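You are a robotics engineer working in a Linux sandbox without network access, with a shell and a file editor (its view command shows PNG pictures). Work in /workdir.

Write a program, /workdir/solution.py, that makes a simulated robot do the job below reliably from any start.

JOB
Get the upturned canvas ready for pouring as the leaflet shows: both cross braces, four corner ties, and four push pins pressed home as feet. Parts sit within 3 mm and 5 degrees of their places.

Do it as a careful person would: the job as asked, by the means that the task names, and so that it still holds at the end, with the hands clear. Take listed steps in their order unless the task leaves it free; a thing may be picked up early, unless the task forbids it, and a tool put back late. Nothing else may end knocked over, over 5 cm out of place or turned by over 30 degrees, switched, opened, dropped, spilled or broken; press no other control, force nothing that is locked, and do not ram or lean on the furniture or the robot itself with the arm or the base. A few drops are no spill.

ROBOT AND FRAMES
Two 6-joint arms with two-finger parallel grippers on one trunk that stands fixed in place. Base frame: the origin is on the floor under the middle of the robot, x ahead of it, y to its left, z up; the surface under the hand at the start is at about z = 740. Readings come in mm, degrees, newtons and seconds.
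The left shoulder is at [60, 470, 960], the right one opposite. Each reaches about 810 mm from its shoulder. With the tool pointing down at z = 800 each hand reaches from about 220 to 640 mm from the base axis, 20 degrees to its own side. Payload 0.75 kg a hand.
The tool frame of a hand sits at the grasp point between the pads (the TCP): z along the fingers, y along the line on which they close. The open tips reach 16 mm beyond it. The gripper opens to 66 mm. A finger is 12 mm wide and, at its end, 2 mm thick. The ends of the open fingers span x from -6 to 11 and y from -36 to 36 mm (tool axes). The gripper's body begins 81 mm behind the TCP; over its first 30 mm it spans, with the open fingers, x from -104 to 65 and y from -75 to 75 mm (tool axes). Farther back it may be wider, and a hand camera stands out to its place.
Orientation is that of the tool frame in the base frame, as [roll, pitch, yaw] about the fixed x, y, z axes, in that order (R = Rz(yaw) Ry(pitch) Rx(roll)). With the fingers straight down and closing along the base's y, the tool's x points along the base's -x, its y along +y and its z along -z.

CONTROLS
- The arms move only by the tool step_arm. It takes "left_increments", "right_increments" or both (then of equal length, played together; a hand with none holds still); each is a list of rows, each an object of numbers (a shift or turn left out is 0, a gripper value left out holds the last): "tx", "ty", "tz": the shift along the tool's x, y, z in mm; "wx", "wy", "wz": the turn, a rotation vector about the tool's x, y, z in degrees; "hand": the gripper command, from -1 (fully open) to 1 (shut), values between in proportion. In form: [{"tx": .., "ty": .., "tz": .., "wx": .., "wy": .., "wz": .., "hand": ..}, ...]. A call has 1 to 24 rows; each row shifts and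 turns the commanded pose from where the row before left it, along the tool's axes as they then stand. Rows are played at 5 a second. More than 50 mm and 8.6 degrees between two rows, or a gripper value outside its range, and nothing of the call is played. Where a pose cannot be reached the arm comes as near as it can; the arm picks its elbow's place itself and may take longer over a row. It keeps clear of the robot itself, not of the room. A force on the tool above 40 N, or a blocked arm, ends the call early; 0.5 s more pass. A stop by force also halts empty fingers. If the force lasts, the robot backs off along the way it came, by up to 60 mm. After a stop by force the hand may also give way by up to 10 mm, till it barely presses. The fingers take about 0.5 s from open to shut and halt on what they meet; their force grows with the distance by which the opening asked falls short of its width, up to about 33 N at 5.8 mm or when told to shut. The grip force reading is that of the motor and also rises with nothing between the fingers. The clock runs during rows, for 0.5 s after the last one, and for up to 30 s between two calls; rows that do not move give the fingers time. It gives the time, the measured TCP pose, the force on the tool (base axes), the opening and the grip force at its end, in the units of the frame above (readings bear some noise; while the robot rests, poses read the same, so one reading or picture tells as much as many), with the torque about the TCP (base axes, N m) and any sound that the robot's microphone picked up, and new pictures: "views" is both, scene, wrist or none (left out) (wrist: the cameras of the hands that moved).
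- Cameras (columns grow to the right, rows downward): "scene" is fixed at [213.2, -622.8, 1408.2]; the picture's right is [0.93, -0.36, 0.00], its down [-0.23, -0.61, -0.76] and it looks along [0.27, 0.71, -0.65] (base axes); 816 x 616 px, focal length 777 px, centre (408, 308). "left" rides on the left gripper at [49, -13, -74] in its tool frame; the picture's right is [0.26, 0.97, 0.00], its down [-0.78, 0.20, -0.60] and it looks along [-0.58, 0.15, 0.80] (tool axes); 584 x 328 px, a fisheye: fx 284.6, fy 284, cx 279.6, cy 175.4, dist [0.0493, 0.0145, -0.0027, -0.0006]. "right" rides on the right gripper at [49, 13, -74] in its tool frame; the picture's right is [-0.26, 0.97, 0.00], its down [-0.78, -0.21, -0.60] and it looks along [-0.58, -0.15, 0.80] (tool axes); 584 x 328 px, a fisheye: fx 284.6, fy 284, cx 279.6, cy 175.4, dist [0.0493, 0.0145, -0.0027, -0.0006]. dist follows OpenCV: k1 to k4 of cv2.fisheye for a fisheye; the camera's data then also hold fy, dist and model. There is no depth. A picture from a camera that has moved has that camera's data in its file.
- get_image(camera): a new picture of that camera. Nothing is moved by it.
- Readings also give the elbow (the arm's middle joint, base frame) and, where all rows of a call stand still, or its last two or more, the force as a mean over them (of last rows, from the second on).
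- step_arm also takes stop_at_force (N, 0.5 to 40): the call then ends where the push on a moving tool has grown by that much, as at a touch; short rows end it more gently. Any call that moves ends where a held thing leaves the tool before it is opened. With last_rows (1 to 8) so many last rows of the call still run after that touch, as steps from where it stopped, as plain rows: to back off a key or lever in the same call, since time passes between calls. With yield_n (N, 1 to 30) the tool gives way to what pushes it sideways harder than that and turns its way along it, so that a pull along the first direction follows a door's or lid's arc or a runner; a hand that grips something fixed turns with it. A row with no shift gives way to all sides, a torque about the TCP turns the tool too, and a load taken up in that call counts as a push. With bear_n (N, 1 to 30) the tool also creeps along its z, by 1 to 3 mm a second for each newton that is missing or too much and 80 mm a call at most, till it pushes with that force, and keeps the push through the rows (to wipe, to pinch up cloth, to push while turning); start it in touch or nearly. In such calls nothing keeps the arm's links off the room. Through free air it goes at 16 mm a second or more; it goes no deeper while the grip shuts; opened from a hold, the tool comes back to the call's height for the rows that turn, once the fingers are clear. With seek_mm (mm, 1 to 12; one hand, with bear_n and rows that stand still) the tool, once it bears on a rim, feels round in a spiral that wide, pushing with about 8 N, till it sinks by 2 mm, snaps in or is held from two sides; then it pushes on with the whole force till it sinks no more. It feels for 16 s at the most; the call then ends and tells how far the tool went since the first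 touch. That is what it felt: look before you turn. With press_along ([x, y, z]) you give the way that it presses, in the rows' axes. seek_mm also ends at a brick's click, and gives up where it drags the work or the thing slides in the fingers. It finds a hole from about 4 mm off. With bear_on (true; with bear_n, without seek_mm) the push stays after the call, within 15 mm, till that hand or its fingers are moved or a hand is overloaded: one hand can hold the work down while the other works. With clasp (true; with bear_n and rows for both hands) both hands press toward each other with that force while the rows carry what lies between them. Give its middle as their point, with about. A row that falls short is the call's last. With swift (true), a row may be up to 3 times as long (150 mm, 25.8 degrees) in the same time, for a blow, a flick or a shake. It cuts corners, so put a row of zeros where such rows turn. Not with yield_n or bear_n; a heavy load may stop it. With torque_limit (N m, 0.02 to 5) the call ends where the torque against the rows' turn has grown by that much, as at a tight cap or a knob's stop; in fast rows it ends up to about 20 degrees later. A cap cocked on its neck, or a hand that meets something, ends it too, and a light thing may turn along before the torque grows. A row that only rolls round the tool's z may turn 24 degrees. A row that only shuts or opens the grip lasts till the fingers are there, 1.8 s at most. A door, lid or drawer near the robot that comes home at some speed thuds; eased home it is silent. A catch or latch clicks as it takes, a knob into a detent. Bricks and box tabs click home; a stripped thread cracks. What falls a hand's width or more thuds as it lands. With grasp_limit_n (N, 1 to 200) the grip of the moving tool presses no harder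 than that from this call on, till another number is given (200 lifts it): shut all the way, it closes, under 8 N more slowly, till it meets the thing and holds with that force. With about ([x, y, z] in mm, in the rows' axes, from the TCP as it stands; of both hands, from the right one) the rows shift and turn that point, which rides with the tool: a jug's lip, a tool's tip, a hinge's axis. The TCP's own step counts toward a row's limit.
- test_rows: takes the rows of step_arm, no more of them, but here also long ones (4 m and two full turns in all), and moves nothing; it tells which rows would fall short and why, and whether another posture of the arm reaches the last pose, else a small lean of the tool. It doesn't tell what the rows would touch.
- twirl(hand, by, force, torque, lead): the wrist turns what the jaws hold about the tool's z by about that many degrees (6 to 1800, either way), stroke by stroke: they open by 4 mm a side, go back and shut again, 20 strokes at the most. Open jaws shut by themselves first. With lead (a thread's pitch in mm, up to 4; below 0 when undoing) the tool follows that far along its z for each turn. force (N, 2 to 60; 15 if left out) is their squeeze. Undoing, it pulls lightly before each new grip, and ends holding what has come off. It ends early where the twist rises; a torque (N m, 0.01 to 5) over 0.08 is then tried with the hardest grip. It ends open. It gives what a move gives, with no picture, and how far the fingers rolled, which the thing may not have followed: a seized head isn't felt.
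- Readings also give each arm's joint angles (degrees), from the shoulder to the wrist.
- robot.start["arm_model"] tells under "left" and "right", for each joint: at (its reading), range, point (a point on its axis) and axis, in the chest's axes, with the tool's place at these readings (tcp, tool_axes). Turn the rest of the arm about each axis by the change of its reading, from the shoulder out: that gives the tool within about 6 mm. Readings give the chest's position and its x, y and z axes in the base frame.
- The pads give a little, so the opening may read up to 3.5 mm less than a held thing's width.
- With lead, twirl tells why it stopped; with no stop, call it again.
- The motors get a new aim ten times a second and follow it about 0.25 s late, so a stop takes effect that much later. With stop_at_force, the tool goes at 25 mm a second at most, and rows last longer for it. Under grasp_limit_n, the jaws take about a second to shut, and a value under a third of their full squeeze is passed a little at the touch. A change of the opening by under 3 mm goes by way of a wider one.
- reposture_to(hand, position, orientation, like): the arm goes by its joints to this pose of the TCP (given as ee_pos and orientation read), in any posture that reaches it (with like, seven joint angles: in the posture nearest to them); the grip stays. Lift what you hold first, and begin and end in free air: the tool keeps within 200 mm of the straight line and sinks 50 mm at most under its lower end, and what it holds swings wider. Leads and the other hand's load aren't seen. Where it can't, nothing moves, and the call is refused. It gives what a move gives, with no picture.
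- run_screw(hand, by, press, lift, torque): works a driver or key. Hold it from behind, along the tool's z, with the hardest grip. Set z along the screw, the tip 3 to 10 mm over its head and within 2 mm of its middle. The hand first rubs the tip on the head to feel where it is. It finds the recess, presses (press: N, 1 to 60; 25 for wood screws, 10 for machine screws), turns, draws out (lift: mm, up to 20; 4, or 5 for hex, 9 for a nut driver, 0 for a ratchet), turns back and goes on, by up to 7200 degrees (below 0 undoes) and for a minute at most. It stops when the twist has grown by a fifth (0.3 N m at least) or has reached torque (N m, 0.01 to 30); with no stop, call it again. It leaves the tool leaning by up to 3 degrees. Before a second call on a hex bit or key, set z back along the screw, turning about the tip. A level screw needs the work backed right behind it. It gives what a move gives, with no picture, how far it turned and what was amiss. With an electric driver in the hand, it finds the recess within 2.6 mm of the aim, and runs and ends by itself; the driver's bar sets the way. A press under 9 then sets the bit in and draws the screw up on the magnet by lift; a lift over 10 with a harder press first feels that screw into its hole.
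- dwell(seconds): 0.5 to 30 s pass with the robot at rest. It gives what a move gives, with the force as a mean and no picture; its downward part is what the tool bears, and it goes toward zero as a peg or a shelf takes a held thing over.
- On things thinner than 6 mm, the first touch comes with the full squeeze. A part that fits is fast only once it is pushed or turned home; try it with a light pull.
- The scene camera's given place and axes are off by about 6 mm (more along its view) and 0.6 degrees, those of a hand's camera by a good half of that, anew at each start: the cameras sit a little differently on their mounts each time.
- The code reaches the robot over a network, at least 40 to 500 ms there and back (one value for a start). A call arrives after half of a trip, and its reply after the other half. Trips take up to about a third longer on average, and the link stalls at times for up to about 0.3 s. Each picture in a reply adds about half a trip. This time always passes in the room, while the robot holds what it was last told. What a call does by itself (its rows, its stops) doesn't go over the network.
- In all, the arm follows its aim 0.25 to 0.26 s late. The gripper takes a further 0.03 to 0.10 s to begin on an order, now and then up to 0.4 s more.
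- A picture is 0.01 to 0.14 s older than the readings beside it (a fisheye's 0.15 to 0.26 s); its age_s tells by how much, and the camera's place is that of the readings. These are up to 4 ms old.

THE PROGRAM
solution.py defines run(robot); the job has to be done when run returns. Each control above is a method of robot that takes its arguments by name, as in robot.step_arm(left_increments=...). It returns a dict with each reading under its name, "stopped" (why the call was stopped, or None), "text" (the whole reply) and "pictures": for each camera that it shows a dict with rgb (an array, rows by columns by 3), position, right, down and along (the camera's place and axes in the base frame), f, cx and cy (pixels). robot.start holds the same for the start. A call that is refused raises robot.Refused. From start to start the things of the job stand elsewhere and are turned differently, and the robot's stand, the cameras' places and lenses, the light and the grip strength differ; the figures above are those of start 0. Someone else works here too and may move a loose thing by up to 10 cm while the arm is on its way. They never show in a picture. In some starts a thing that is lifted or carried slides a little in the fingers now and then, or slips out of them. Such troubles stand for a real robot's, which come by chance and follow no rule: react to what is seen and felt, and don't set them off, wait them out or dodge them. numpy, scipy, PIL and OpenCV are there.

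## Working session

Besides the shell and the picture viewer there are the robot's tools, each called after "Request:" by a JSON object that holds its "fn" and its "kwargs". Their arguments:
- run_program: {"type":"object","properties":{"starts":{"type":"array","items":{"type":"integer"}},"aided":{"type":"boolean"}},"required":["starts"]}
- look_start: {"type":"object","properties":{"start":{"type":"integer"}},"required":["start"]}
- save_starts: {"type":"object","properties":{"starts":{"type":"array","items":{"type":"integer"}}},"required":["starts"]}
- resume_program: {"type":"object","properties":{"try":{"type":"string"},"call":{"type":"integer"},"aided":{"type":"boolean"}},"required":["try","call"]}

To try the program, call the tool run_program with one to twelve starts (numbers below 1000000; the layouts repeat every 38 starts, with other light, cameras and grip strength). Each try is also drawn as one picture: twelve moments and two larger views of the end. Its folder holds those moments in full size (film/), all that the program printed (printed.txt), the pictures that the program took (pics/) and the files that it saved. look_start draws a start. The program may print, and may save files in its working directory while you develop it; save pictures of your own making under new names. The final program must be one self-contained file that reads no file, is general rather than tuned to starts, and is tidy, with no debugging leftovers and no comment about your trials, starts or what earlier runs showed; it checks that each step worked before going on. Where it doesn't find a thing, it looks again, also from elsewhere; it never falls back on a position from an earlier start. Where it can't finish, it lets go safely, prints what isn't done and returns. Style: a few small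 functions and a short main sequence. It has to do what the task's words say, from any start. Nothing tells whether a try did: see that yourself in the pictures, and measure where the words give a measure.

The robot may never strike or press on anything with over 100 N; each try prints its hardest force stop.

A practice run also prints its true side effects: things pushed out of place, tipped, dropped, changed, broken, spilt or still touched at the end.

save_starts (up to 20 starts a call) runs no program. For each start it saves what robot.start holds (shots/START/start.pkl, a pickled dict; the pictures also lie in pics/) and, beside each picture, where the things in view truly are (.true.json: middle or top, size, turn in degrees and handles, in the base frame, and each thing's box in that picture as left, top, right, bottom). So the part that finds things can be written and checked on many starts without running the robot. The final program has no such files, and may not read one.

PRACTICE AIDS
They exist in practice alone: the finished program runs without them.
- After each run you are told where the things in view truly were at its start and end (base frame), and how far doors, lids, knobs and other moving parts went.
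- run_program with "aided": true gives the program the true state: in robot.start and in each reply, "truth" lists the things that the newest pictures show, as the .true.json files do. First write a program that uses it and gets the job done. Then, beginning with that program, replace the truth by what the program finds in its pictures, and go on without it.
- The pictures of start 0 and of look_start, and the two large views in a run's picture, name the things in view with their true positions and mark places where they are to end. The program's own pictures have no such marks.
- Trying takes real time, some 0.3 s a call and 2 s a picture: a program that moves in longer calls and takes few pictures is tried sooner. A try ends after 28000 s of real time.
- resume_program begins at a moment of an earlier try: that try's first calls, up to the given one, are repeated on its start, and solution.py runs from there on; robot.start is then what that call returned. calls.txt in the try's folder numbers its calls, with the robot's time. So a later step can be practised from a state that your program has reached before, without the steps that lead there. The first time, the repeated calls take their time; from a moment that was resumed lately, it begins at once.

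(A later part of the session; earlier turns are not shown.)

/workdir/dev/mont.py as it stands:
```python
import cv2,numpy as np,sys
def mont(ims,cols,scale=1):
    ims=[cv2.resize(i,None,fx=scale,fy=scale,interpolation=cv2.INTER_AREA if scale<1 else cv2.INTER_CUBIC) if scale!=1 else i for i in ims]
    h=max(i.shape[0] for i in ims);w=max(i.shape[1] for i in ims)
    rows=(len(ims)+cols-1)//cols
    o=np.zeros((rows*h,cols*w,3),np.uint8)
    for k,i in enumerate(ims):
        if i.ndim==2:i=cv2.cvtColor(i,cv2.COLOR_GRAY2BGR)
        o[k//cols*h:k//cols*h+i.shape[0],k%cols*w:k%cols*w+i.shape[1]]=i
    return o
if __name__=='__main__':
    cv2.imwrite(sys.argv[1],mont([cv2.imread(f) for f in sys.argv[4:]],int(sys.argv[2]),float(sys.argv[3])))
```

Request:
{"fn": "run_program", "kwargs": {"starts": [185,186,187,188,189,190,191,192,193,194,195,196]}}

```text
start 185: the program ran to its end; ended at 1707 s after 816 calls; force stops 0; side effects: none; picture: runs/060_start185/film.png
truly, at the start (base frame, mm): upturned canvas middle [435.0, 2.0, 759.0], turned -90.0 degrees; cross brace middle [411.0, 161.0, 751.0], turned 0.0 degrees; cross brace middle [435.0, 196.0, 751.0], turned 180.0 degrees; corner tie middle [357.0, -196.0, 750.0], turned -87.0 degrees; corner tie middle [409.0, -196.0, 750.0], turned -92.0 degrees; corner tie middle [461.0, -196.0, 750.0], turned -89.0 degrees; corner tie middle [531.0, -192.0, 750.0], turned -67.0 degrees; red push pin middle [288.0, 183.0, 749.0], turned 110.0 degrees; red push pin middle [409.0, 246.0, 767.0], turned 90.0 degrees; red push pin middle [324.0, 240.0, 758.0], turned -25.0 degrees; red push pin middle [586.0, 123.0, 753.0], turned -73.0 degrees; yellow t-shirt middle [412.0, 380.0, 763.0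], its own corners (two of the hem, then the upper outer ends) [[321.0, 389.0, 742.0], [370.0, 311.0, 755.0], [437.0, 279.0, 751.0], [410.0, 487.0, 741.0]], the middle of its top edge [503.0, 316.0, 754.0], 24% lying open; prep board middle [435.0, 2.0, 748.0], turned -90.0 degrees; leaflet middle [693.0, 2.0, 873.0], turned -90.0 degrees
truly, at the end (base frame, mm): upturned canvas middle [437.0, 2.0, 759.0], turned -91.0 degrees; cross brace middle [437.0, 2.0, 760.0], turned 89.0 degrees; cross brace middle [437.0, 2.0, 760.0], turned -1.0 degrees; corner tie middle [370.0, -63.0, 769.0], turned -45.0 degrees; corner tie middle [502.0, -64.0, 769.0], turned 44.0 degrees; corner tie middle [372.0, 69.0, 769.0], turned 44.0 degrees; corner tie middle [504.0, 67.0, 769.0], turned -46.0 degrees; red push pin middle [346.0, 95.0, 775.0], turned 1.0 degrees; red push pin middle [344.0, -89.0, 775.0], turned 44.0 degrees; red push pin middle [530.0, 93.0, 775.0], turned -118.0 degrees; red push pin middle [528.0, -91.0, 775.0], turned 80.0 degrees; teal paint jar middle [350.0, -600.0, 772.0], turned -100.0 degrees; purple t-shirt middle [399.0, -397.0, 761.0], its own corners (two of the hem, then the upper outer ends) [[356.0, -405.0, 745.0], [342.0, -378.0, 742.0], [385.0, -442.0, 741.0], [342.0, -324.0, 741.0]], the middle of its top edge [438.0, -408.0, 746.0], 27% lying open; gold paint jar middle [335.0, -685.0, 772.0], turned -83.0 degrees; yellow t-shirt middle [412.0, 380.0, 763.0], its own corners (two of the hem, then the upper outer ends) [[321.0, 389.0, 742.0], [370.0, 311.0, 755.0], [437.0, 279.0, 751.0], [410.0, 487.0, 741.0]], the middle of its top edge [503.0, 316.0, 754.0], 24% lying open; pink paint jar middle [425.0, -665.0, 772.0], turned -87.0 degrees
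Both braces, four ties and four pins are in place.

start 186: the program ran to its end; ended at 985 s after 655 calls; force stops 0; side effects: none; picture: runs/060_start186/film.png
truly, at the start (base frame, mm): upturned canvas middle [435.0, 102.0, 759.0], turned -90.0 degrees; cross brace middle [435.0, 248.0, 751.0], turned 180.0 degrees; cross brace middle [435.0, 296.0, 751.0], turned 180.0 degrees; corner tie middle [357.0, -96.0, 750.0], turned -87.0 degrees; corner tie middle [409.0, -96.0, 750.0], turned -92.0 degrees; corner tie middle [461.0, -96.0, 750.0], turned -89.0 degrees; corner tie middle [513.0, -96.0, 750.0], turned -94.0 degrees; red push pin middle [612.0, 467.0, 749.0], turned -81.0 degrees; red push pin middle [277.0, 243.0, 749.0], turned 131.0 degrees; red push pin middle [281.0, 329.0, 749.0], turned -12.0 degrees; prep board middle [435.0, 102.0, 748.0], turned -90.0 degrees; yellow t-shirt middle [412.0, 480.0, 763.0], its own corners (two of the hem, then the upper outer ends) [[321.0, 489.0, 742.0], [370.0, 411.0, 755.0], [437.0, 379.0, 751.0], [410.0, 587.0, 741.0]], the middle of its top edge [503.0, 416.0, 754.0], 24% lying open; purple t-shirt middle [399.0, -297.0, 761.0], its own corners (two of the hem, then the upper outer ends) [[356.0, -305.0, 745.0], [342.0, -278.0, 742.0], [385.0, -342.0, 741.0], [342.0, -224.0, 741.0]], the middle of its top edge [438.0, -308.0, 746.0], 27% lying open; leaflet middle [698.0, 82.0, 873.0], turned -91.0 degrees; folded teal t-shirt middle [650.0, -279.0, 770.0], turned -89.0 degrees; folded teal t-shirt middle [656.0, -274.0, 750.0], turned -91.0 degrees
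truly, at the end (base frame, mm): upturned canvas middle [437.0, 102.0, 759.0], turned -91.0 degrees; cross brace middle [437.0, 102.0, 760.0], turned -91.0 degrees; cross brace middle [437.0, 102.0, 760.0], turned 180.0 degrees; corner tie middle [503.0, 167.0, 769.0], turned -45.0 degrees; corner tie middle [371.0, 168.0, 769.0], turned -136.0 degrees; corner tie middle [371.0, 37.0, 769.0], turned -46.0 degrees; corner tie middle [502.0, 36.0, 769.0], turned -135.0 degrees; red push pin middle [346.0, 195.0, 775.0], turned -38.0 degrees; red push pin middle [344.0, 11.0, 775.0], turned -146.0 degrees; red push pin middle [528.0, 9.0, 775.0], turned 115.0 degrees; red push pin middle [530.0, 193.0, 776.0], turned 18.0 degrees; teal paint jar middle [350.0, -500.0, 772.0], turned -100.0 degrees; gold paint jar middle [335.0, -585.0, 772.0], turned -83.0 degrees; yellow t-shirt middle [412.0, 480.0, 763.0], its own corners (two of the hem, then the upper outer ends) [[321.0, 489.0, 742.0], [370.0, 411.0, 755.0], [437.0, 379.0, 751.0], [410.0, 587.0, 741.0]], the middle of its top edge [503.0, 416.0, 754.0], 24% lying open; pink paint jar middle [425.0, -565.0, 772.0], turned -87.0 degrees; purple t-shirt middle [399.0, -297.0, 761.0], its own corners (two of the hem, then the upper outer ends) [[356.0, -305.0, 745.0], [342.0, -278.0, 742.0], [385.0, -342.0, 741.0], [342.0, -224.0, 741.0]], the middle of its top edge [438.0, -308.0, 746.0], 27% lying open
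truly, parts that move: brown carton left bottom flap turns from 90 (shut) to 0 (open) degrees: 0 at the start, 0 to 0 on the way, 0 at the end; brown carton left top flap turns from 90 (shut) to 0 (open) degrees: 0 at the start, 0 to 0 on the way, 0 at the end; brown carton front top flap turns from 90 (shut) to 0 (open) degrees: 0 at the start, 0 to 0 on the way, 0 at the end; brown carton left wall turns from 90 (shut) to 0 (open) degrees: 2 at the start, 2 to 2 on the way, 2 at the end
Both braces, four ties and four pins are in place.

start 187: the program ran to its end; ended at 986 s after 588 calls; force stops 0; side effects: none; picture: runs/060_start187/film.png
truly, at the start (base frame, mm): upturned canvas middle [415.0, -48.0, 759.0], turned 2.0 degrees; cross brace middle [385.0, 98.0, 751.0], turned -180.0 degrees; cross brace middle [385.0, 146.0, 751.0], turned -180.0 degrees; corner tie middle [261.0, -185.0, 750.0], turned 96.0 degrees; corner tie middle [325.0, -248.0, 750.0], turned 88.0 degrees; corner tie middle [383.0, -264.0, 750.0], turned -58.0 degrees; corner tie middle [501.0, -234.0, 750.0], turned -102.0 degrees; red push pin middle [243.0, 151.0, 751.0], turned -62.0 degrees; red push pin middle [482.0, 246.0, 749.0], turned 175.0 degrees; red push pin middle [530.0, 203.0, 749.0], turned -92.0 degrees; red push pin middle [504.0, 96.0, 755.0], turned -85.0 degrees; prep board middle [385.0, -48.0, 748.0], turned -90.0 degrees; yellow t-shirt middle [362.0, 330.0, 763.0], its own corners (two of the hem, then the upper outer ends) [[271.0, 339.0, 742.0], [320.0, 261.0, 755.0], [387.0, 229.0, 751.0], [360.0, 437.0, 741.0]], the middle of its top edge [453.0, 266.0, 754.0], 24% lying open; leaflet middle [647.0, -75.0, 873.0],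 turned -89.0 degrees; purple t-shirt middle [349.0, -447.0, 761.0], its own corners (two of the hem, then the upper outer ends) [[306.0, -455.0, 745.0], [292.0, -428.0, 742.0], [335.0, -492.0, 741.0], [292.0, -374.0, 741.0]], the middle of its top edge [388.0, -458.0, 746.0], 27% lying open
truly, at the end (base frame, mm): upturned canvas middle [416.0, -48.0, 759.0], turned 2.0 degrees; cross brace middle [416.0, -48.0, 760.0], turned 92.0 degrees; cross brace middle [416.0, -48.0, 760.0], turned 2.0 degrees; corner tie middle [480.0, 20.0, 769.0], turned 137.0 degrees; corner tie middle [349.0, 16.0, 769.0], turned -133.0 degrees; corner tie middle [485.0, -112.0, 769.0], turned 47.0 degrees; corner tie middle [353.0, -116.0, 769.0], turned 137.0 degrees; red push pin middle [328.0, -143.0, 775.0], turned 99.0 degrees; red push pin middle [512.0, -137.0, 775.0], turned 51.0 degrees; purple t-shirt middle [349.0, -447.0, 761.0], its own corners (two of the hem, then the upper outer ends) [[306.0, -455.0, 745.0], [292.0, -428.0, 742.0], [335.0, -492.0, 741.0], [292.0, -374.0, 741.0]], the middle of its top edge [388.0, -458.0, 746.0], 27% lying open; teal paint jar middle [300.0, -650.0, 772.0], turned -100.0 degrees; yellow t-shirt middle [362.0, 330.0, 763.0], its own corners (two of the hem, then the upper outer ends) [[271.0, 339.0, 742.0], [320.0, 261.0, 755.0], [387.0, 229.0, 751.0], [360.0, 437.0, 741.0]], the middle of its top edge [453.0, 266.0, 754.0], 24% lying open; pink paint jar middle [375.0, -715.0, 772.0], turned -87.0 degrees; gold paint jar middle [285.0, -735.0, 772.0], turned -83.0 degrees; shipping label middle [520.0, -670.0, 815.0], turned -90.0 degrees; label feeder middle [546.0, -670.0, 777.0], turned -90.0 degrees
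Both braces, four ties and four pins are in place.

start 188: the program ran to its end; ended at 1336 s after 711 calls; force stops 0; side effects: none; picture: runs/060_start188/film.png
truly, at the start (base frame, mm): upturned canvas middle [435.0, -48.0, 759.0], turned -90.0 degrees; cross brace middle [490.0, 94.0, 751.0], turned 1.0 degrees; cross brace middle [435.0, 146.0, 751.0], turned -180.0 degrees; corner tie middle [357.0, -246.0, 750.0], turned -87.0 degrees; corner tie middle [409.0, -246.0, 750.0], turned -92.0 degrees; corner tie middle [461.0, -246.0, 750.0], turned -89.0 degrees; corner tie middle [513.0, -246.0, 750.0], turned -94.0 degrees; red push pin middle [387.0, 107.0, 755.0], turned -41.0 degrees; red push pin middle [259.0, -121.0, 749.0], turned -143.0 degrees; red push pin middle [594.0, 187.0, 749.0], turned 155.0 degrees; red push pin middle [524.0, 187.0, 767.0], turned 68.0 degrees; prep board middle [435.0, -48.0, 748.0], turned -90.0 degrees; yellow t-shirt middle [412.0, 330.0, 763.0], its own corners (two of the hem, then the upper outer ends) [[321.0, 339.0, 742.0], [370.0, 261.0, 755.0], [437.0, 229.0, 751.0], [410.0, 437.0, 741.0]], the middle of its top edge [503.0, 266.0, 754.0], 24% lying open; purple t-shirt middle [400.0, -447.0, 761.0], its own corners (two of the hem, then the upper outer ends) [[357.0, -455.0, 745.0], [342.0, -428.0, 742.0], [386.0, -492.0, 741.0], [342.0, -373.0, 741.0]], the middle of its top edge [438.0, -458.0, 746.0], 27% lying open; leaflet middle [693.0, -48.0, 873.0], turned -90.0 degrees
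truly, at the end (base frame, mm): upturned canvas middle [433.0, -51.0, 759.0], turned -90.0 degrees; cross brace middle [433.0, -51.0, 760.0], turned -90.0 degrees; cross brace middle [433.0, -51.0, 760.0], turned 180.0 degrees; corner tie middle [499.0, 14.0, 769.0], turned -45.0 degrees; corner tie middle [368.0, 14.0, 769.0], turned 45.0 degrees; corner tie middle [500.0, -117.0, 769.0], turned 45.0 degrees; corner tie middle [367.0, -117.0, 769.0], turned -45.0 degrees; red push pin middle [525.0, -144.0, 775.0], turned 19.0 degrees; red push pin middle [342.0, 41.0, 775.0], turned 169.0 degrees; red push pin middle [341.0, -143.0, 775.0], turned 147.0 degrees; purple t-shirt middle [400.0, -447.0, 761.0], its own corners (two of the hem, then the upper outer ends) [[357.0, -455.0, 745.0], [342.0, -428.0, 742.0], [386.0, -492.0, 741.0], [342.0, -373.0, 741.0]], the middle of its top edge [438.0, -458.0, 746.0], 27% lying open; teal paint jar middle [350.0, -650.0, 772.0], turned -100.0 degrees; gold paint jar middle [335.0, -735.0, 772.0], turned -83.0 degrees; yellow t-shirt middle [412.0, 330.0, 763.0], its own corners (two of the hem, then the upper outer ends) [[321.0, 339.0, 742.0], [370.0, 261.0, 755.0], [437.0, 230.0, 751.0], [410.0, 437.0, 741.0]], the middle of its top edge [503.0, 266.0, 754.0], 24% lying open; pink paint jar middle [425.0, -715.0, 772.0], turned -87.0 degrees; shipping label middle [570.0, -670.0, 815.0], turned -90.0 degrees
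Both braces, four ties and four pins are in place.

start 189: the program ran to its end; ended at 2293 s after 1155 calls; force stops 0; side effects: none; picture: runs/060_start189/film.png
truly, at the start (base frame, mm): upturned canvas middle [485.0, -48.0, 759.0], turned -90.0 degrees; cross brace middle [485.0, 98.0, 751.0], turned -180.0 degrees; cross brace middle [485.0, 146.0, 751.0], turned -180.0 degrees; corner tie middle [384.0, -232.0, 750.0], turned -121.0 degrees; corner tie middle [459.0, -246.0, 750.0], turned -92.0 degrees; corner tie middle [511.0, -246.0, 750.0], turned -89.0 degrees; corner tie middle [563.0, -246.0, 750.0], turned -94.0 degrees; red push pin middle [358.0, 43.0, 759.0], turned -4.0 degrees; red push pin middle [459.0, 196.0, 767.0], turned 90.0 degrees; red push pin middle [659.0, 222.0, 749.0], turned 80.0 degrees; red push pin middle [622.0, 182.0, 753.0], turned -89.0 degrees; prep board middle [485.0, -48.0, 748.0], turned -90.0 degrees; yellow t-shirt middle [462.0, 330.0, 763.0], its own corners (two of the hem, then the upper outer ends) [[371.0, 339.0, 742.0], [420.0, 261.0, 755.0], [487.0, 229.0, 751.0], [460.0, 437.0, 741.0]], the middle of its top edge [553.0, 266.0, 754.0], 24% lying open; purple t-shirt middle [449.0, -447.0, 761.0], its own corners (two of the hem, then the upper outer ends) [[406.0, -455.0, 745.0], [392.0, -428.0, 742.0], [435.0, -492.0, 741.0], [392.0, -374.0, 741.0]], the middle of its top edge [488.0, -458.0, 746.0], 27% lying open; leaflet middle [735.0, -31.0, 873.0], turned -91.0 degrees
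truly, at the end (base frame, mm): upturned canvas middle [489.0, -50.0, 759.0], turned -90.0 degrees; cross brace middle [489.0, -50.0, 760.0], turned 90.0 degrees; cross brace middle [489.0, -50.0, 760.0], turned 179.0 degrees; corner tie middle [423.0, 17.0, 769.0], turned 44.0 degrees; corner tie middle [555.0, -116.0, 769.0], turned 44.0 degrees; corner tie middle [422.0, -116.0, 769.0], turned -45.0 degrees; corner tie middle [555.0, 16.0, 769.0], turned 134.0 degrees; red push pin middle [580.0, -143.0, 775.0], turned 115.0 degrees; red push pin middle [396.0, -141.0, 775.0], turned 33.0 degrees; red push pin middle [582.0, 41.0, 775.0], turned -100.0 degrees; red push pin middle [398.0, 43.0, 775.0], turned 128.0 degrees; teal paint jar middle [400.0, -650.0, 772.0], turned -100.0 degrees; purple t-shirt middle [449.0, -447.0, 761.0], its own corners (two of the hem, then the upper outer ends) [[406.0, -455.0, 745.0], [392.0, -428.0, 742.0], [435.0, -492.0, 741.0], [392.0, -374.0, 741.0]], the middle of its top edge [488.0, -458.0, 746.0], 27% lying open; gold paint jar middle [385.0, -735.0, 772.0], turned -83.0 degrees; yellow t-shirt middle [462.0, 330.0, 763.0], its own corners (two of the hem, then the upper outer ends) [[371.0, 339.0, 742.0], [420.0, 261.0, 755.0], [487.0, 229.0, 751.0], [460.0, 437.0, 741.0]], the middle of its top edge [553.0, 266.0, 754.0], 24% lying open; pink paint jar middle [475.0, -715.0, 772.0], turned -87.0 degrees
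Both braces, four ties and four pins are in place.

start 190: the program ran to its end; ended at 1230 s after 620 calls; force stops 0; side effects: none; picture: runs/060_start190/film.png
truly, at the start (base frame, mm): upturned canvas middle [412.0, -4.0, 759.0], turned -1.0 degrees; cross brace middle [435.0, 148.0, 751.0], turned -180.0 degrees; cross brace middle [435.0, 196.0, 751.0], turned -180.0 degrees; corner tie middle [317.0, -197.0, 750.0], turned -119.0 degrees; corner tie middle [534.0, -215.0, 750.0], turned -145.0 degrees; corner tie middle [461.0, -196.0, 750.0], turned -89.0 degrees; corner tie middle [551.0, -103.0, 750.0], turned 94.0 degrees; red push pin middle [659.0, 285.0, 749.0], turned -118.0 degrees; red push pin middle [574.0, 168.0, 753.0], turned -57.0 degrees; red push pin middle [272.0, 210.0, 749.0], turned 110.0 degrees; red push pin middle [605.0, 241.0, 749.0], turned 88.0 degrees; prep board middle [435.0, 2.0, 748.0], turned -90.0 degrees; yellow t-shirt middle [412.0, 380.0, 763.0], its own corners (two of the hem, then the upper outer ends) [[321.0, 389.0, 742.0], [370.0, 311.0, 755.0], [437.0, 279.0, 751.0], [410.0, 487.0, 741.0]], the middle of its top edge [503.0, 316.0, 754.0], 24% lying open; purple t-shirt middle [399.0, -397.0, 761.0], its own corners (two of the hem, then the upper outer ends) [[356.0, -405.0, 745.0], [342.0, -378.0, 742.0], [385.0, -442.0, 741.0], [342.0, -324.0, 741.0]], the middle of its top edge [438.0, -408.0, 746.0], 27% lying open
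truly, at the end (base frame, mm): upturned canvas middle [411.0, -5.0, 759.0], turned -1.0 degrees; cross brace middle [411.0, -5.0, 760.0], turned 89.0 degrees; cross brace middle [412.0, -5.0, 760.0], turned -1.0 degrees; corner tie middle [476.0, -71.0, 769.0], turned -136.0 degrees; corner tie middle [344.0, -69.0, 769.0], turned -46.0 degrees; corner tie middle [347.0, 62.0, 769.0], turned -136.0 degrees; corner tie middle [478.0, 60.0, 769.0], turned 134.0 degrees; red push pin middle [321.0, 89.0, 775.0], turned -147.0 degrees; red push pin middle [505.0, 86.0, 775.0], turned 102.0 degrees; red push pin middle [502.0, -98.0, 775.0], turned 81.0 degrees; red push pin middle [318.0, -96.0, 775.0], turned 39.0 degrees; teal paint jar middle [350.0, -600.0, 772.0], turned -100.0 degrees; purple t-shirt middle [399.0, -397.0, 761.0], its own corners (two of the hem, then the upper outer ends) [[356.0, -405.0, 745.0], [342.0, -378.0, 742.0], [385.0, -442.0, 741.0], [342.0, -324.0, 741.0]], the middle of its top edge [438.0, -408.0, 746.0], 27% lying open; gold paint jar middle [335.0, -685.0, 772.0], turned -83.0 degrees; yellow t-shirt middle [412.0, 380.0, 763.0], its own corners (two of the hem, then the upper outer ends) [[321.0, 389.0, 742.0], [370.0, 311.0, 755.0], [437.0, 279.0, 751.0], [410.0, 487.0, 741.0]], the middle of its top edge [503.0, 316.0, 754.0], 24% lying open; pink paint jar middle [425.0, -665.0, 772.0], turned -87.0 degrees
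Both braces, four ties and four pins are in place.

start 191: the program ran to its end; ended at 1295 s after 683 calls; force stops 0; side effects: none; picture: runs/060_start191/film.png
truly, at the start (base frame, mm): upturned canvas middle [485.0, -48.0, 759.0], turned -90.0 degrees; cross brace middle [485.0, 98.0, 751.0], turned -180.0 degrees; cross brace middle [485.0, 146.0, 751.0], turned -180.0 degrees; corner tie middle [407.0, -246.0, 750.0], turned -87.0 degrees; corner tie middle [450.0, -221.0, 750.0], turned 81.0 degrees; corner tie middle [511.0, -246.0, 750.0], turned -89.0 degrees; corner tie middle [346.0, -225.0, 749.0], turned -81.0 degrees; red push pin middle [347.0, 42.0, 752.0], turned -57.0 degrees; red push pin middle [323.0, 97.0, 749.0], turned 31.0 degrees; red push pin middle [374.0, 112.0, 755.0], turned -173.0 degrees; red push pin middle [362.0, 160.0, 755.0], turned -176.0 degrees; prep board middle [485.0, -48.0, 748.0], turned -90.0 degrees; yellow t-shirt middle [462.0, 330.0, 763.0], its own corners (two of the hem, then the upper outer ends) [[371.0, 339.0, 742.0], [420.0, 261.0, 755.0], [487.0, 229.0, 751.0], [460.0, 437.0, 741.0]], the middle of its top edge [553.0, 266.0, 754.0], 24% lying open; purple t-shirt middle [449.0, -447.0, 761.0], its own corners (two of the hem, then the upper outer ends) [[406.0, -455.0, 745.0], [392.0, -428.0, 742.0], [435.0, -492.0, 741.0], [392.0, -374.0, 741.0]], the middle of its top edge [488.0, -458.0, 746.0], 27% lying open
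truly, at the end (base frame, mm): upturned canvas middle [489.0, -50.0, 759.0], turned -90.0 degrees; cross brace middle [489.0, -50.0, 760.0], turned 90.0 degrees; cross brace middle [489.0, -50.0, 760.0], turned -180.0 degrees; corner tie middle [555.0, -115.0, 769.0], turned 45.0 degrees; corner tie middle [554.0, 17.0, 769.0], turned 135.0 degrees; corner tie middle [423.0, 16.0, 769.0], turned 45.0 degrees; corner tie middle [423.0, -116.0, 769.0], turned 135.0 degrees; red push pin middle [396.0, 42.0, 775.0], turned -40.0 degrees; red push pin middle [397.0, -142.0, 775.0], turned -58.0 degrees; red push pin middle [581.0, -141.0, 775.0], turned 58.0 degrees; red push pin middle [580.0, 43.0, 775.0], turned -101.0 degrees; teal paint jar middle [400.0, -650.0, 772.0], turned -100.0 degrees; purple t-shirt middle [449.0, -447.0, 761.0], its own corners (two of the hem, then the upper outer ends) [[406.0, -455.0, 745.0], [392.0, -428.0, 742.0], [435.0, -492.0, 741.0], [392.0, -374.0, 741.0]], the middle of its top edge [488.0, -458.0, 746.0], 27% lying open; gold paint jar middle [385.0, -735.0, 772.0], turned -83.0 degrees; yellow t-shirt middle [462.0, 330.0, 763.0], its own corners (two of the hem, then the upper outer ends) [[371.0, 339.0, 742.0], [420.0, 261.0, 755.0], [487.0, 229.0, 751.0], [460.0, 437.0, 741.0]], the middle of its top edge [553.0, 266.0, 754.0], 24% lying open; pink paint jar middle [475.0, -715.0, 772.0], turned -87.0 degrees
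truly, parts that move: brown carton left bottom flap turns from 90 (shut) to 0 (open) degrees: 0 at the start, 0 to 0 on the way, 0 at the end
Both braces, four ties and four pins are in place.

start 192: the program ran to its end; ended at 1001 s after 626 calls; force stops 0; side effects: none; picture: runs/060_start192/film.png
truly, at the start (base frame, mm): upturned canvas middle [385.0, -48.0, 759.0], turned -90.0 degrees; cross brace middle [385.0, 98.0, 751.0], turned -180.0 degrees; cross brace middle [385.0, 146.0, 751.0], turned -180.0 degrees; corner tie middle [272.0, -226.0, 750.0], turned 50.0 degrees; corner tie middle [359.0, -246.0, 750.0], turned -92.0 degrees; corner tie middle [411.0, -246.0, 750.0], turned -89.0 degrees; corner tie middle [463.0, -246.0, 750.0], turned -94.0 degrees; red push pin middle [237.0, 168.0, 749.0], turned 57.0 degrees; red push pin middle [236.0, 105.0, 749.0], turned 93.0 degrees; red push pin middle [531.0, 178.0, 753.0], turned -84.0 degrees; red push pin middle [483.0, 323.0, 749.0], turned -20.0 degrees; prep board middle [385.0, -48.0, 748.0], turned -90.0 degrees; yellow t-shirt middle [362.0, 330.0, 763.0], its own corners (two of the hem, then the upper outer ends) [[271.0, 339.0, 742.0], [320.0, 261.0, 755.0], [387.0, 229.0, 751.0], [360.0, 437.0, 741.0]], the middle of its top edge [453.0, 266.0, 754.0], 24% lying open; leaflet middle [643.0, -48.0, 873.0], turned -90.0 degrees; purple t-shirt middle [349.0, -447.0, 761.0], its own corners (two of the hem, then the upper outer ends) [[306.0, -455.0, 745.0], [292.0, -428.0, 742.0], [335.0, -492.0, 741.0], [292.0, -374.0, 741.0]], the middle of its top edge [388.0, -458.0, 746.0], 27% lying open
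truly, at the end (base frame, mm): upturned canvas middle [388.0, -50.0, 759.0], turned -90.0 degrees; cross brace middle [388.0, -50.0, 760.0], turned 90.0 degrees; cross brace middle [388.0, -50.0, 760.0], turned 0.0 degrees; corner tie middle [453.0, -116.0, 769.0], turned 45.0 degrees; corner tie middle [454.0, 16.0, 769.0], turned 135.0 degrees; corner tie middle [322.0, 16.0, 769.0], turned 45.0 degrees; corner tie middle [322.0, -116.0, 769.0], turned 135.0 degrees; red push pin middle [295.0, 42.0, 775.0], turned 178.0 degrees; red push pin middle [480.0, -142.0, 775.0], turned 63.0 degrees; red push pin middle [296.0, -142.0, 775.0], turned 34.0 degrees; red push pin middle [480.0, 42.0, 775.0], turned -56.0 degrees; purple t-shirt middle [349.0, -447.0, 761.0], its own corners (two of the hem, then the upper outer ends) [[306.0, -455.0, 745.0], [292.0, -428.0, 742.0], [335.0, -492.0, 741.0], [292.0, -374.0, 741.0]], the middle of its top edge [388.0, -458.0, 746.0], 27% lying open; teal paint jar middle [300.0, -650.0, 772.0], turned -100.0 degrees; yellow t-shirt middle [362.0, 330.0, 763.0], its own corners (two of the hem, then the upper outer ends) [[271.0, 339.0, 742.0], [320.0, 261.0, 755.0], [387.0, 229.0, 751.0], [360.0, 437.0, 741.0]], the middle of its top edge [453.0, 266.0, 754.0], 24% lying open; pink paint jar middle [375.0, -715.0, 772.0], turned -87.0 degrees; gold paint jar middle [285.0, -735.0, 772.0], turned -83.0 degrees
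Both braces, four ties and four pins are in place.

start 193: the program ran to its end; ended at 1361 s after 765 calls; force stops 0; side effects: none; picture: runs/060_start193/film.png
truly, at the start (base frame, mm): upturned canvas middle [385.0, -48.0, 759.0], turned -90.0 degrees; cross brace middle [385.0, 98.0, 751.0], turned -180.0 degrees; cross brace middle [385.0, 146.0, 751.0], turned -180.0 degrees; corner tie middle [280.0, -223.0, 750.0], turned 80.0 degrees; corner tie middle [340.0, -267.0, 750.0], turned 110.0 degrees; corner tie middle [411.0, -246.0, 750.0], turned -89.0 degrees; corner tie middle [463.0, -246.0, 750.0], turned -94.0 degrees; red push pin middle [221.0, -40.0, 749.0], turned 122.0 degrees; red push pin middle [603.0, 259.0, 749.0], turned -52.0 degrees; red push pin middle [517.0, -15.0, 758.0], turned 125.0 degrees; red push pin middle [542.0, 197.0, 749.0], turned -119.0 degrees; prep board middle [385.0, -48.0, 748.0], turned -90.0 degrees; yellow t-shirt middle [362.0, 330.0, 763.0], its own corners (two of the hem, then the upper outer ends) [[271.0, 339.0, 742.0], [320.0, 261.0, 755.0], [387.0, 229.0, 751.0], [360.0, 437.0, 741.0]], the middle of its top edge [453.0, 266.0, 754.0], 24% lying open; leaflet middle [650.0, -60.0, 873.0], turned -90.0 degrees; purple t-shirt middle [350.0, -447.0, 761.0], its own corners (two of the hem, then the upper outer ends) [[307.0, -455.0, 745.0], [292.0, -428.0, 742.0], [336.0, -492.0, 741.0], [292.0, -373.0, 741.0]], the middle of its top edge [388.0, -458.0, 746.0], 27% lying open; folded teal t-shirt middle [600.0, -429.0, 770.0], turned -89.0 degrees
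truly, at the end (base frame, mm): upturned canvas middle [386.0, -51.0, 759.0], turned -90.0 degrees; cross brace middle [387.0, -51.0, 760.0], turned 90.0 degrees; cross brace middle [387.0, -51.0, 760.0], turned 0.0 degrees; corner tie middle [452.0, -117.0, 769.0], turned 45.0 degrees; corner tie middle [453.0, 15.0, 769.0], turned 135.0 degrees; corner tie middle [321.0, 16.0, 769.0], turned 45.0 degrees; corner tie middle [320.0, -117.0, 769.0], turned 135.0 degrees; red push pin middle [294.0, -142.0, 775.0], turned 105.0 degrees; red push pin middle [295.0, 42.0, 775.0], turned -180.0 degrees; red push pin middle [479.0, 40.0, 775.0], turned -45.0 degrees; red push pin middle [478.0, -144.0, 775.0], turned 63.0 degrees; purple t-shirt middle [350.0, -447.0, 761.0], its own corners (two of the hem, then the upper outer ends) [[307.0, -455.0, 745.0], [292.0, -428.0, 742.0], [336.0, -492.0, 741.0], [292.0, -373.0, 741.0]], the middle of its top edge [388.0, -458.0, 746.0], 27% lying open; teal paint jar middle [300.0, -650.0, 772.0], turned -100.0 degrees; yellow t-shirt middle [362.0, 330.0, 763.0], its own corners (two of the hem, then the upper outer ends) [[271.0, 339.0, 742.0], [320.0, 261.0, 755.0], [387.0, 229.0, 751.0], [360.0, 437.0, 741.0]], the middle of its top edge [453.0, 266.0, 754.0], 24% lying open; pink paint jar middle [375.0, -715.0, 772.0], turned -87.0 degrees; gold paint jar middle [285.0, -735.0, 772.0], turned -83.0 degrees
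Both braces, four ties and four pins are in place.

start 194: the program ran to its end; ended at 1559 s after 817 calls; force stops 0; side effects: none; picture: runs/060_start194/film.png
truly, at the start (base frame, mm): upturned canvas middle [435.0, 2.0, 759.0], turned -90.0 degrees; cross brace middle [435.0, 148.0, 751.0], turned 180.0 degrees; cross brace middle [435.0, 196.0, 751.0], turned 180.0 degrees; corner tie middle [328.0, -233.0, 750.0], turned 152.0 degrees; corner tie middle [354.0, -139.0, 750.0], turned 8.0 degrees; corner tie middle [461.0, -196.0, 750.0], turned -89.0 degrees; corner tie middle [513.0, -196.0, 750.0], turned -94.0 degrees; red push pin middle [357.0, 246.0, 767.0], turned 90.0 degrees; red push pin middle [632.0, 360.0, 749.0], turned 20.0 degrees; red push pin middle [301.0, 213.0, 752.0], turned -104.0 degrees; red push pin middle [533.0, 355.0, 749.0], turned 99.0 degrees; yellow t-shirt middle [412.0, 380.0, 763.0], its own corners (two of the hem, then the upper outer ends) [[321.0, 389.0, 742.0], [370.0, 311.0, 755.0], [437.0, 279.0, 751.0], [410.0, 487.0, 741.0]], the middle of its top edge [503.0, 316.0, 754.0], 24% lying open; prep board middle [435.0, 2.0, 748.0], turned -90.0 degrees; leaflet middle [684.0, 11.0, 873.0], turned -89.0 degrees
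truly, at the end (base frame, mm): upturned canvas middle [438.0, -1.0, 759.0], turned -90.0 degrees; cross brace middle [438.0, -1.0, 760.0], turned 90.0 degrees; cross brace middle [439.0, -2.0, 760.0], turned 0.0 degrees; corner tie middle [373.0, 65.0, 769.0], turned 45.0 degrees; corner tie middle [372.0, -67.0, 769.0], turned -45.0 degrees; corner tie middle [504.0, -67.0, 769.0], turned -135.0 degrees; corner tie middle [505.0, 64.0, 769.0], turned -45.0 degrees; red push pin middle [346.0, -93.0, 775.0], turned 49.0 degrees; red push pin middle [531.0, 90.0, 775.0], turned -98.0 degrees; red push pin middle [346.0, 91.0, 775.0], turned 109.0 degrees; red push pin middle [530.0, -94.0, 775.0], turned 55.0 degrees; teal paint jar middle [350.0, -600.0, 772.0], turned -100.0 degrees; gold paint jar middle [335.0, -685.0, 772.0], turned -83.0 degrees; purple t-shirt middle [399.0, -397.0, 761.0], its own corners (two of the hem, then the upper outer ends) [[356.0, -405.0, 745.0], [342.0, -378.0, 742.0], [385.0, -442.0, 741.0], [342.0, -324.0, 741.0]], the middle of its top edge [438.0, -408.0, 746.0], 27% lying open; yellow t-shirt middle [412.0, 380.0, 763.0], its own corners (two of the hem, then the upper outer ends) [[321.0, 389.0, 742.0], [370.0, 311.0, 755.0], [437.0, 279.0, 751.0], [410.0, 487.0, 741.0]], the middle of its top edge [503.0, 316.0, 754.0], 24% lying open; pink paint jar middle [425.0, -665.0, 772.0], turned -87.0 degrees
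Both braces, four ties and four pins are in place.

start 195: the program ran to its end; ended at 1061 s after 598 calls; force stops 0; side effects: none; picture: runs/060_start195/film.png
truly, at the start (base frame, mm): upturned canvas middle [435.0, 2.0, 759.0], turned -90.0 degrees; cross brace middle [435.0, 148.0, 751.0], turned -180.0 degrees; cross brace middle [435.0, 196.0, 751.0], turned -180.0 degrees; corner tie middle [357.0, -196.0, 750.0], turned -87.0 degrees; corner tie middle [409.0, -196.0, 750.0], turned -92.0 degrees; corner tie middle [461.0, -196.0, 750.0], turned -89.0 degrees; corner tie middle [512.0, -233.0, 750.0], turned 89.0 degrees; red push pin middle [271.0, -30.0, 749.0], turned 115.0 degrees; red push pin middle [634.0, 291.0, 749.0], turned -51.0 degrees; red push pin middle [586.0, 235.0, 759.0], turned 122.0 degrees; red push pin middle [548.0, 202.0, 755.0], turned -128.0 degrees; prep board middle [435.0, 2.0, 748.0], turned -90.0 degrees; yellow t-shirt middle [412.0, 380.0, 763.0], its own corners (two of the hem, then the upper outer ends) [[321.0, 389.0, 742.0], [370.0, 311.0, 755.0], [437.0, 279.0, 751.0], [410.0, 487.0, 741.0]], the middle of its top edge [503.0, 316.0, 754.0], 24% lying open; purple t-shirt middle [399.0, -397.0, 761.0], its own corners (two of the hem, then the upper outer ends) [[356.0, -405.0, 745.0], [342.0, -378.0, 742.0], [385.0, -442.0, 741.0], [342.0, -324.0, 741.0]], the middle of its top edge [438.0, -408.0, 746.0], 27% lying open; leaflet middle [693.0, 2.0, 873.0], turned -90.0 degrees
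truly, at the end (base frame, mm): upturned canvas middle [437.0, 1.0, 759.0], turned -90.0 degrees; cross brace middle [437.0, 0.0, 760.0], turned 90.0 degrees; cross brace middle [437.0, 0.0, 760.0], turned 180.0 degrees; corner tie middle [503.0, -65.0, 769.0], turned 45.0 degrees; corner tie middle [371.0, 66.0, 769.0], turned 45.0 degrees; corner tie middle [503.0, 66.0, 769.0], turned 135.0 degrees; corner tie middle [371.0, -66.0, 769.0], turned -45.0 degrees; red push pin middle [529.0, 92.0, 775.0], turned -115.0 degrees; red push pin middle [345.0, -91.0, 775.0], turned -149.0 degrees; red push pin middle [345.0, 93.0, 775.0], turned 131.0 degrees; red push pin middle [529.0, -92.0, 775.0], turned 101.0 degrees; teal paint jar middle [350.0, -600.0, 772.0], turned -100.0 degrees; yellow t-shirt middle [412.0, 380.0, 763.0], its own corners (two of the hem, then the upper outer ends) [[321.0, 389.0, 742.0], [370.0, 311.0, 755.0], [437.0, 279.0, 751.0], [410.0, 487.0, 741.0]], the middle of its top edge [503.0, 316.0, 754.0], 24% lying open; purple t-shirt middle [399.0, -397.0, 761.0], its own corners (two of the hem, then the upper outer ends) [[356.0, -405.0, 745.0], [342.0, -378.0, 742.0], [385.0, -442.0, 741.0], [342.0, -324.0, 741.0]], the middle of its top edge [438.0, -408.0, 746.0], 27% lying open; gold paint jar middle [335.0, -685.0, 772.0], turned -83.0 degrees; pink paint jar middle [425.0, -665.0, 772.0], turned -87.0 degrees
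Both braces, four ties and four pins are in place.

start 196: the program ran to its end; ended at 1530 s after 831 calls; force stops 0; side effects: none; picture: runs/060_start196/film.png
truly, at the start (base frame, mm): upturned canvas middle [408.0, 0.0, 759.0], turned 88.0 degrees; cross brace middle [435.0, 148.0, 751.0], turned 180.0 degrees; cross brace middle [435.0, 196.0, 751.0], turned 180.0 degrees; corner tie middle [303.0, -196.0, 750.0], turned -113.0 degrees; corner tie middle [409.0, -196.0, 750.0], turned -92.0 degrees; corner tie middle [461.0, -196.0, 750.0], turned -89.0 degrees; corner tie middle [513.0, -196.0, 750.0], turned -94.0 degrees; red push pin middle [674.0, 277.0, 749.0], turned -56.0 degrees; red push pin middle [581.0, 79.0, 749.0], turned 170.0 degrees; red push pin middle [560.0, 291.0, 749.0], turned -117.0 degrees; red push pin middle [589.0, 329.0, 749.0], turned -109.0 degrees; yellow t-shirt middle [412.0, 380.0, 763.0], its own corners (two of the hem, then the upper outer ends) [[321.0, 389.0, 742.0], [370.0, 311.0, 755.0], [437.0, 279.0, 751.0], [410.0, 487.0, 741.0]], the middle of its top edge [503.0, 316.0, 754.0], 24% lying open; prep board middle [435.0, 2.0, 748.0], turned -90.0 degrees; purple t-shirt middle [399.0, -397.0, 761.0], its own corners (two of the hem, then the upper outer ends) [[356.0, -405.0, 745.0], [342.0, -378.0, 742.0], [385.0, -442.0, 741.0], [342.0, -324.0, 741.0]], the middle of its top edge [438.0, -408.0, 746.0], 27% lying open; leaflet middle [699.0, -26.0, 873.0], turned -90.0 degrees
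truly, at the end (base frame, mm): upturned canvas middle [449.0, -10.0, 759.0], turned 88.0 degrees; cross brace middle [449.0, -10.0, 760.0], turned 88.0 degrees; cross brace middle [449.0, -10.0, 760.0], turned 178.0 degrees; corner tie middle [381.0, -73.0, 769.0], turned -47.0 degrees; corner tie middle [513.0, -78.0, 769.0], turned 43.0 degrees; corner tie middle [517.0, 53.0, 769.0], turned -47.0 degrees; corner tie middle [386.0, 59.0, 769.0], turned -137.0 degrees; red push pin middle [354.0, -99.0, 775.0], turned 11.0 degrees; red push pin middle [544.0, 78.0, 775.0], turned 175.0 degrees; red push pin middle [360.0, 85.0, 775.0], turned 153.0 degrees; red push pin middle [538.0, -106.0, 775.0], turned 121.0 degrees; teal paint jar middle [350.0, -600.0, 772.0], turned -100.0 degrees; purple t-shirt middle [399.0, -397.0, 761.0], its own corners (two of the hem, then the upper outer ends) [[356.0, -405.0, 745.0], [342.0, -378.0, 742.0], [385.0, -442.0, 741.0], [342.0, -324.0, 741.0]], the middle of its top edge [438.0, -408.0, 746.0], 27% lying open; gold paint jar middle [335.0, -685.0, 772.0], turned -83.0 degrees; yellow t-shirt middle [412.0, 380.0, 763.0], its own corners (two of the hem, then the upper outer ends) [[321.0, 389.0, 742.0], [370.0, 311.0, 755.0], [437.0, 279.0, 751.0], [410.0, 487.0, 741.0]], the middle of its top edge [503.0, 316.0, 754.0], 24% lying open; pink paint jar middle [425.0, -665.0, 772.0], turned -87.0 degrees
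Both braces, four ties and four pins are in place.
```

```bash
cd /workdir && cmp solution.py old/solution_060_final.py && echo same && cat dev/corner.py && python3 dev/corner.py 060_start187:505,47 060_start187:321,41 060_start188:525,41; ls tmp/a.jpg; cat dev/t179.py; cat dev/fp.py
```

```text
same
"""corner.py RUN:x,y ... : the last close hand pictures of a point"""
import sys,glob,json,cv2,numpy as np
rows=[]
for a in sys.argv[1:]:
    run,p=a.split(':');P=np.array([*map(float,p.split(',')),778.])
    fs=sorted(glob.glob(f'/workdir/runs/{run}/pics/*.png'),key=lambda f:int(f.split('/')[-1].split('_')[0]))
    got=[]
    for f in fs[::-1]:
        if 'scene' in f: continue
        j=json.load(open(f[:-3]+'json'));d=P-np.array(j['position']);c=np.array([j['right'],j['down'],j['along']])@d
        r=np.hypot(*c[:2]);t=np.arctan2(r,c[2]);uv=c[:2]/r*t*j['f']+[j['cx'],j['cy']]
        if np.linalg.norm(d)<165 and 60<uv[0]<520 and 0<uv[1]<200: got.append(f)
        if len(got)==2: break
    ims=[]
    for f in got:
        im=cv2.resize(cv2.imread(f),None,fx=1.25,fy=1.25,interpolation=cv2.INTER_CUBIC)[:330];cv2.putText(im,run[-3:]+' '+p+' '+f.split('/')[-1],(5,320),0,.6,(0,255,255),2);ims.append(im)
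    rows.append(np.hstack(ims))
cv2.imwrite('/workdir/tmp/a.jpg',np.vstack(rows))
tmp/a.jpg
import sys,glob,json,cv2,numpy as np
sys.path.insert(0,'/workdir')
from solution import *
d='/workdir/runs/055_start179'
calls=[int(l.split()[0]) for l in open(d+'/calls.txt') if 'get_image' in l]
fs=sorted([f for f in glob.glob(d+'/pics/*.png') if '/000_' not in f],key=lambda f:int(f.split('/')[-1].split('_')[0]))
low=1e9
for c,f in zip(calls,fs):
    j=json.load(open(f[:-3]+'json'));low=min(low,j['position'][2])
    if j['position'][2]<900 or c>330: continue
    j['rgb']=cv2.imread(f)[...,::-1];v=View(j,camera_pose(j),white_balance(j['rgb']))
    v.clear=v.clear*(cv2.erode((v.light>130).astype('u1'),disc(1))|(v.red>.12))
    fit=search_canvas(v,flat(480,-60,764,8))
    if fit: print(c,f[-9:-4],fit.pose[:2,3].round(),'lowest cam',low);low=1e9
"""fp.py RUN calls cols scale: pictures of a final build by call number"""
import sys,glob,json,cv2,numpy as np
from mont import mont
d='/workdir/runs/'+sys.argv[1]
calls=[int(l.split()[0]) for l in open(d+'/calls.txt') if 'get_image' in l]
fs=sorted([f for f in glob.glob(d+'/pics/*.png') if '/000_' not in f],key=lambda f:int(f.split('/')[-1].split('_')[0]))
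m=dict(zip(calls,fs));print(len(calls),len(fs));ims=[]
for c in map(int,sys.argv[2].split(',')):
    im=cv2.imread(m[c]);cv2.putText(im,str(c),(5,20),0,.7,(0,255,255),2);ims.append(im);j=json.load(open(m[c][:-3]+'json'));print(c,m[c][-14:],j['position'],j['along'])
cv2.imwrite('/workdir/tmp/a.jpg',mont(ims,int(sys.argv[3]),float(sys.argv[4])))
```

```bash
cd /workdir && ls; ls -d */060_* | head -20; for d in $(ls -d */060_*); do echo "== $d"; cat $d/printed.txt | head -30; done
```

```text
__pycache__
build.sh
c.sh
d.sh
dev
final.sh
old
pics
runs
s.sh
shots
solution.py
src
start0
tmp
runs/060_start185
runs/060_start186
runs/060_start187
runs/060_start188
runs/060_start189
runs/060_start190
runs/060_start191
runs/060_start192
runs/060_start193
runs/060_start194
runs/060_start195
runs/060_start196
== runs/060_start185
Both braces, four ties and four pins are in place.
== runs/060_start186
Both braces, four ties and four pins are in place.
== runs/060_start187
Both braces, four ties and four pins are in place.
== runs/060_start188
Both braces, four ties and four pins are in place.
== runs/060_start189
Both braces, four ties and four pins are in place.
== runs/060_start190
Both braces, four ties and four pins are in place.
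== runs/060_start191
Both braces, four ties and four pins are in place.
== runs/060_start192
Both braces, four ties and four pins are in place.
== runs/060_start193
Both braces, four ties and four pins are in place.
== runs/060_start194
Both braces, four ties and four pins are in place.
== runs/060_start195
Both braces, four ties and four pins are in place.
== runs/060_start196
Both braces, four ties and four pins are in place.
```

View /workdir/tmp/a.jpg

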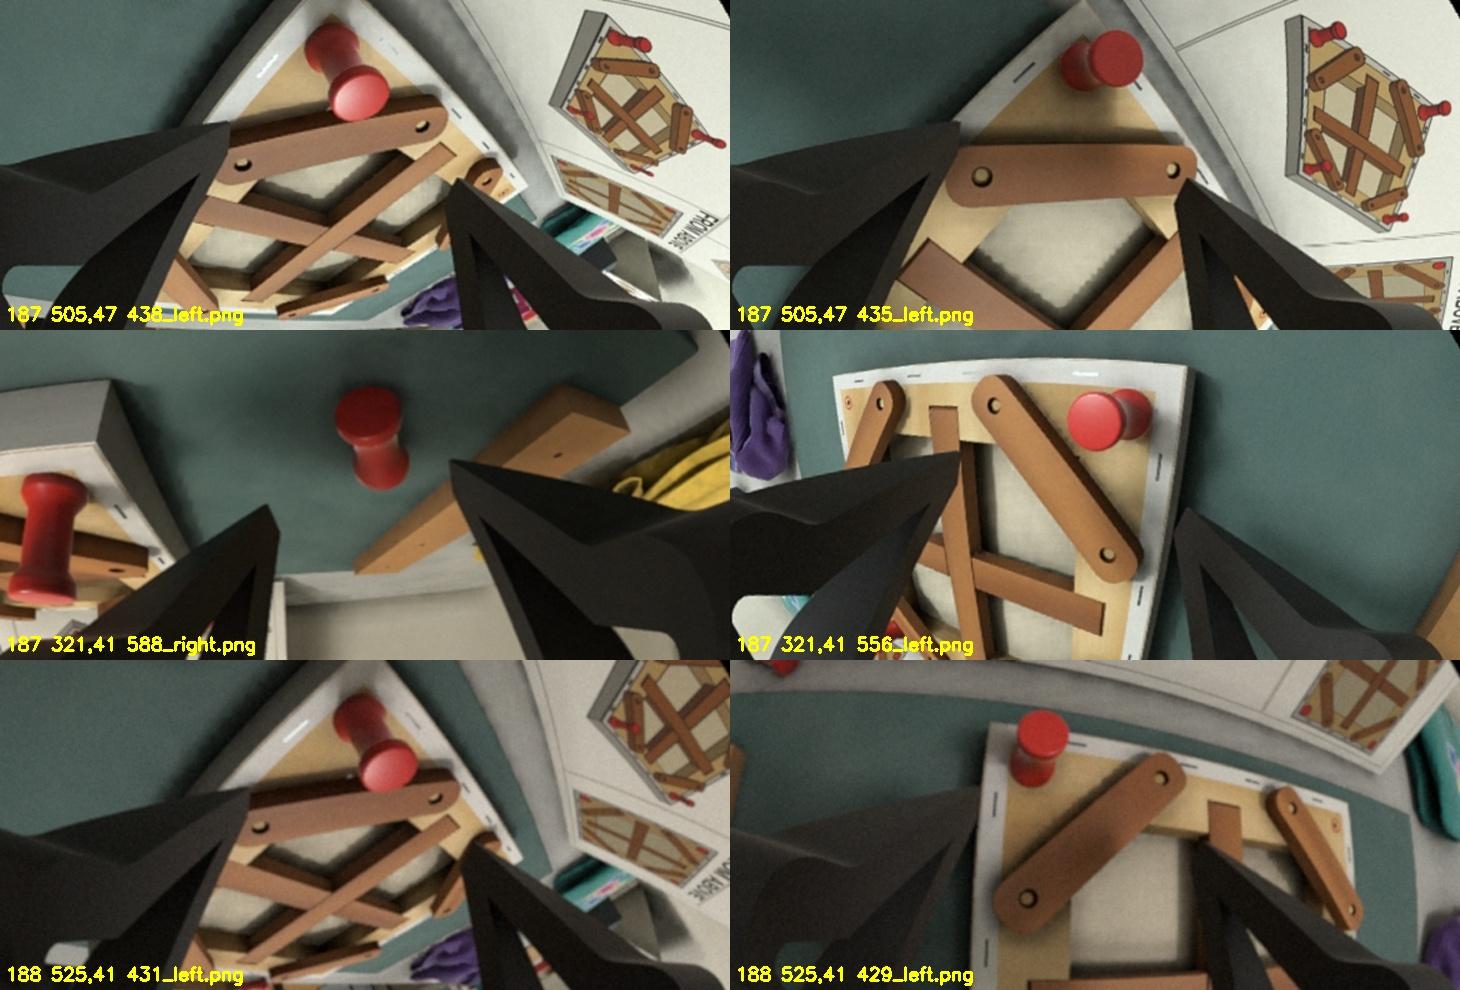

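```bash
cd /workdir && ls runs/060_start196 runs/060_start196/film; head -5 runs/060_start196/calls.txt; wc -l runs/060_start196/calls.txt; ls runs/060_start196/pics | wc -l; ls runs/060_start196/pics | head
```

```text
runs/060_start196:
calls.txt
film
film.png
pics
printed.txt
solution.py

runs/060_start196/film:
00_0s.png
01_46s.png
02_103s.png
03_156s.png
04_244s.png
05_340s.png
06_528s.png
07_733s.png
08_906s.png
09_1065s.png
10_1320s.png
11_1530s.png
1 3.1 s step_arm
2 5.7 s step_arm
3 5.9 s get_image
4 9.2 s step_arm
5 9.4 s get_image
831 runs/060_start196/calls.txt
374
000_left.json
000_left.png
000_right.json
000_right.png
000_scene.json
000_scene.png
004_left.json
004_left.png
006_left.json
006_left.png
```

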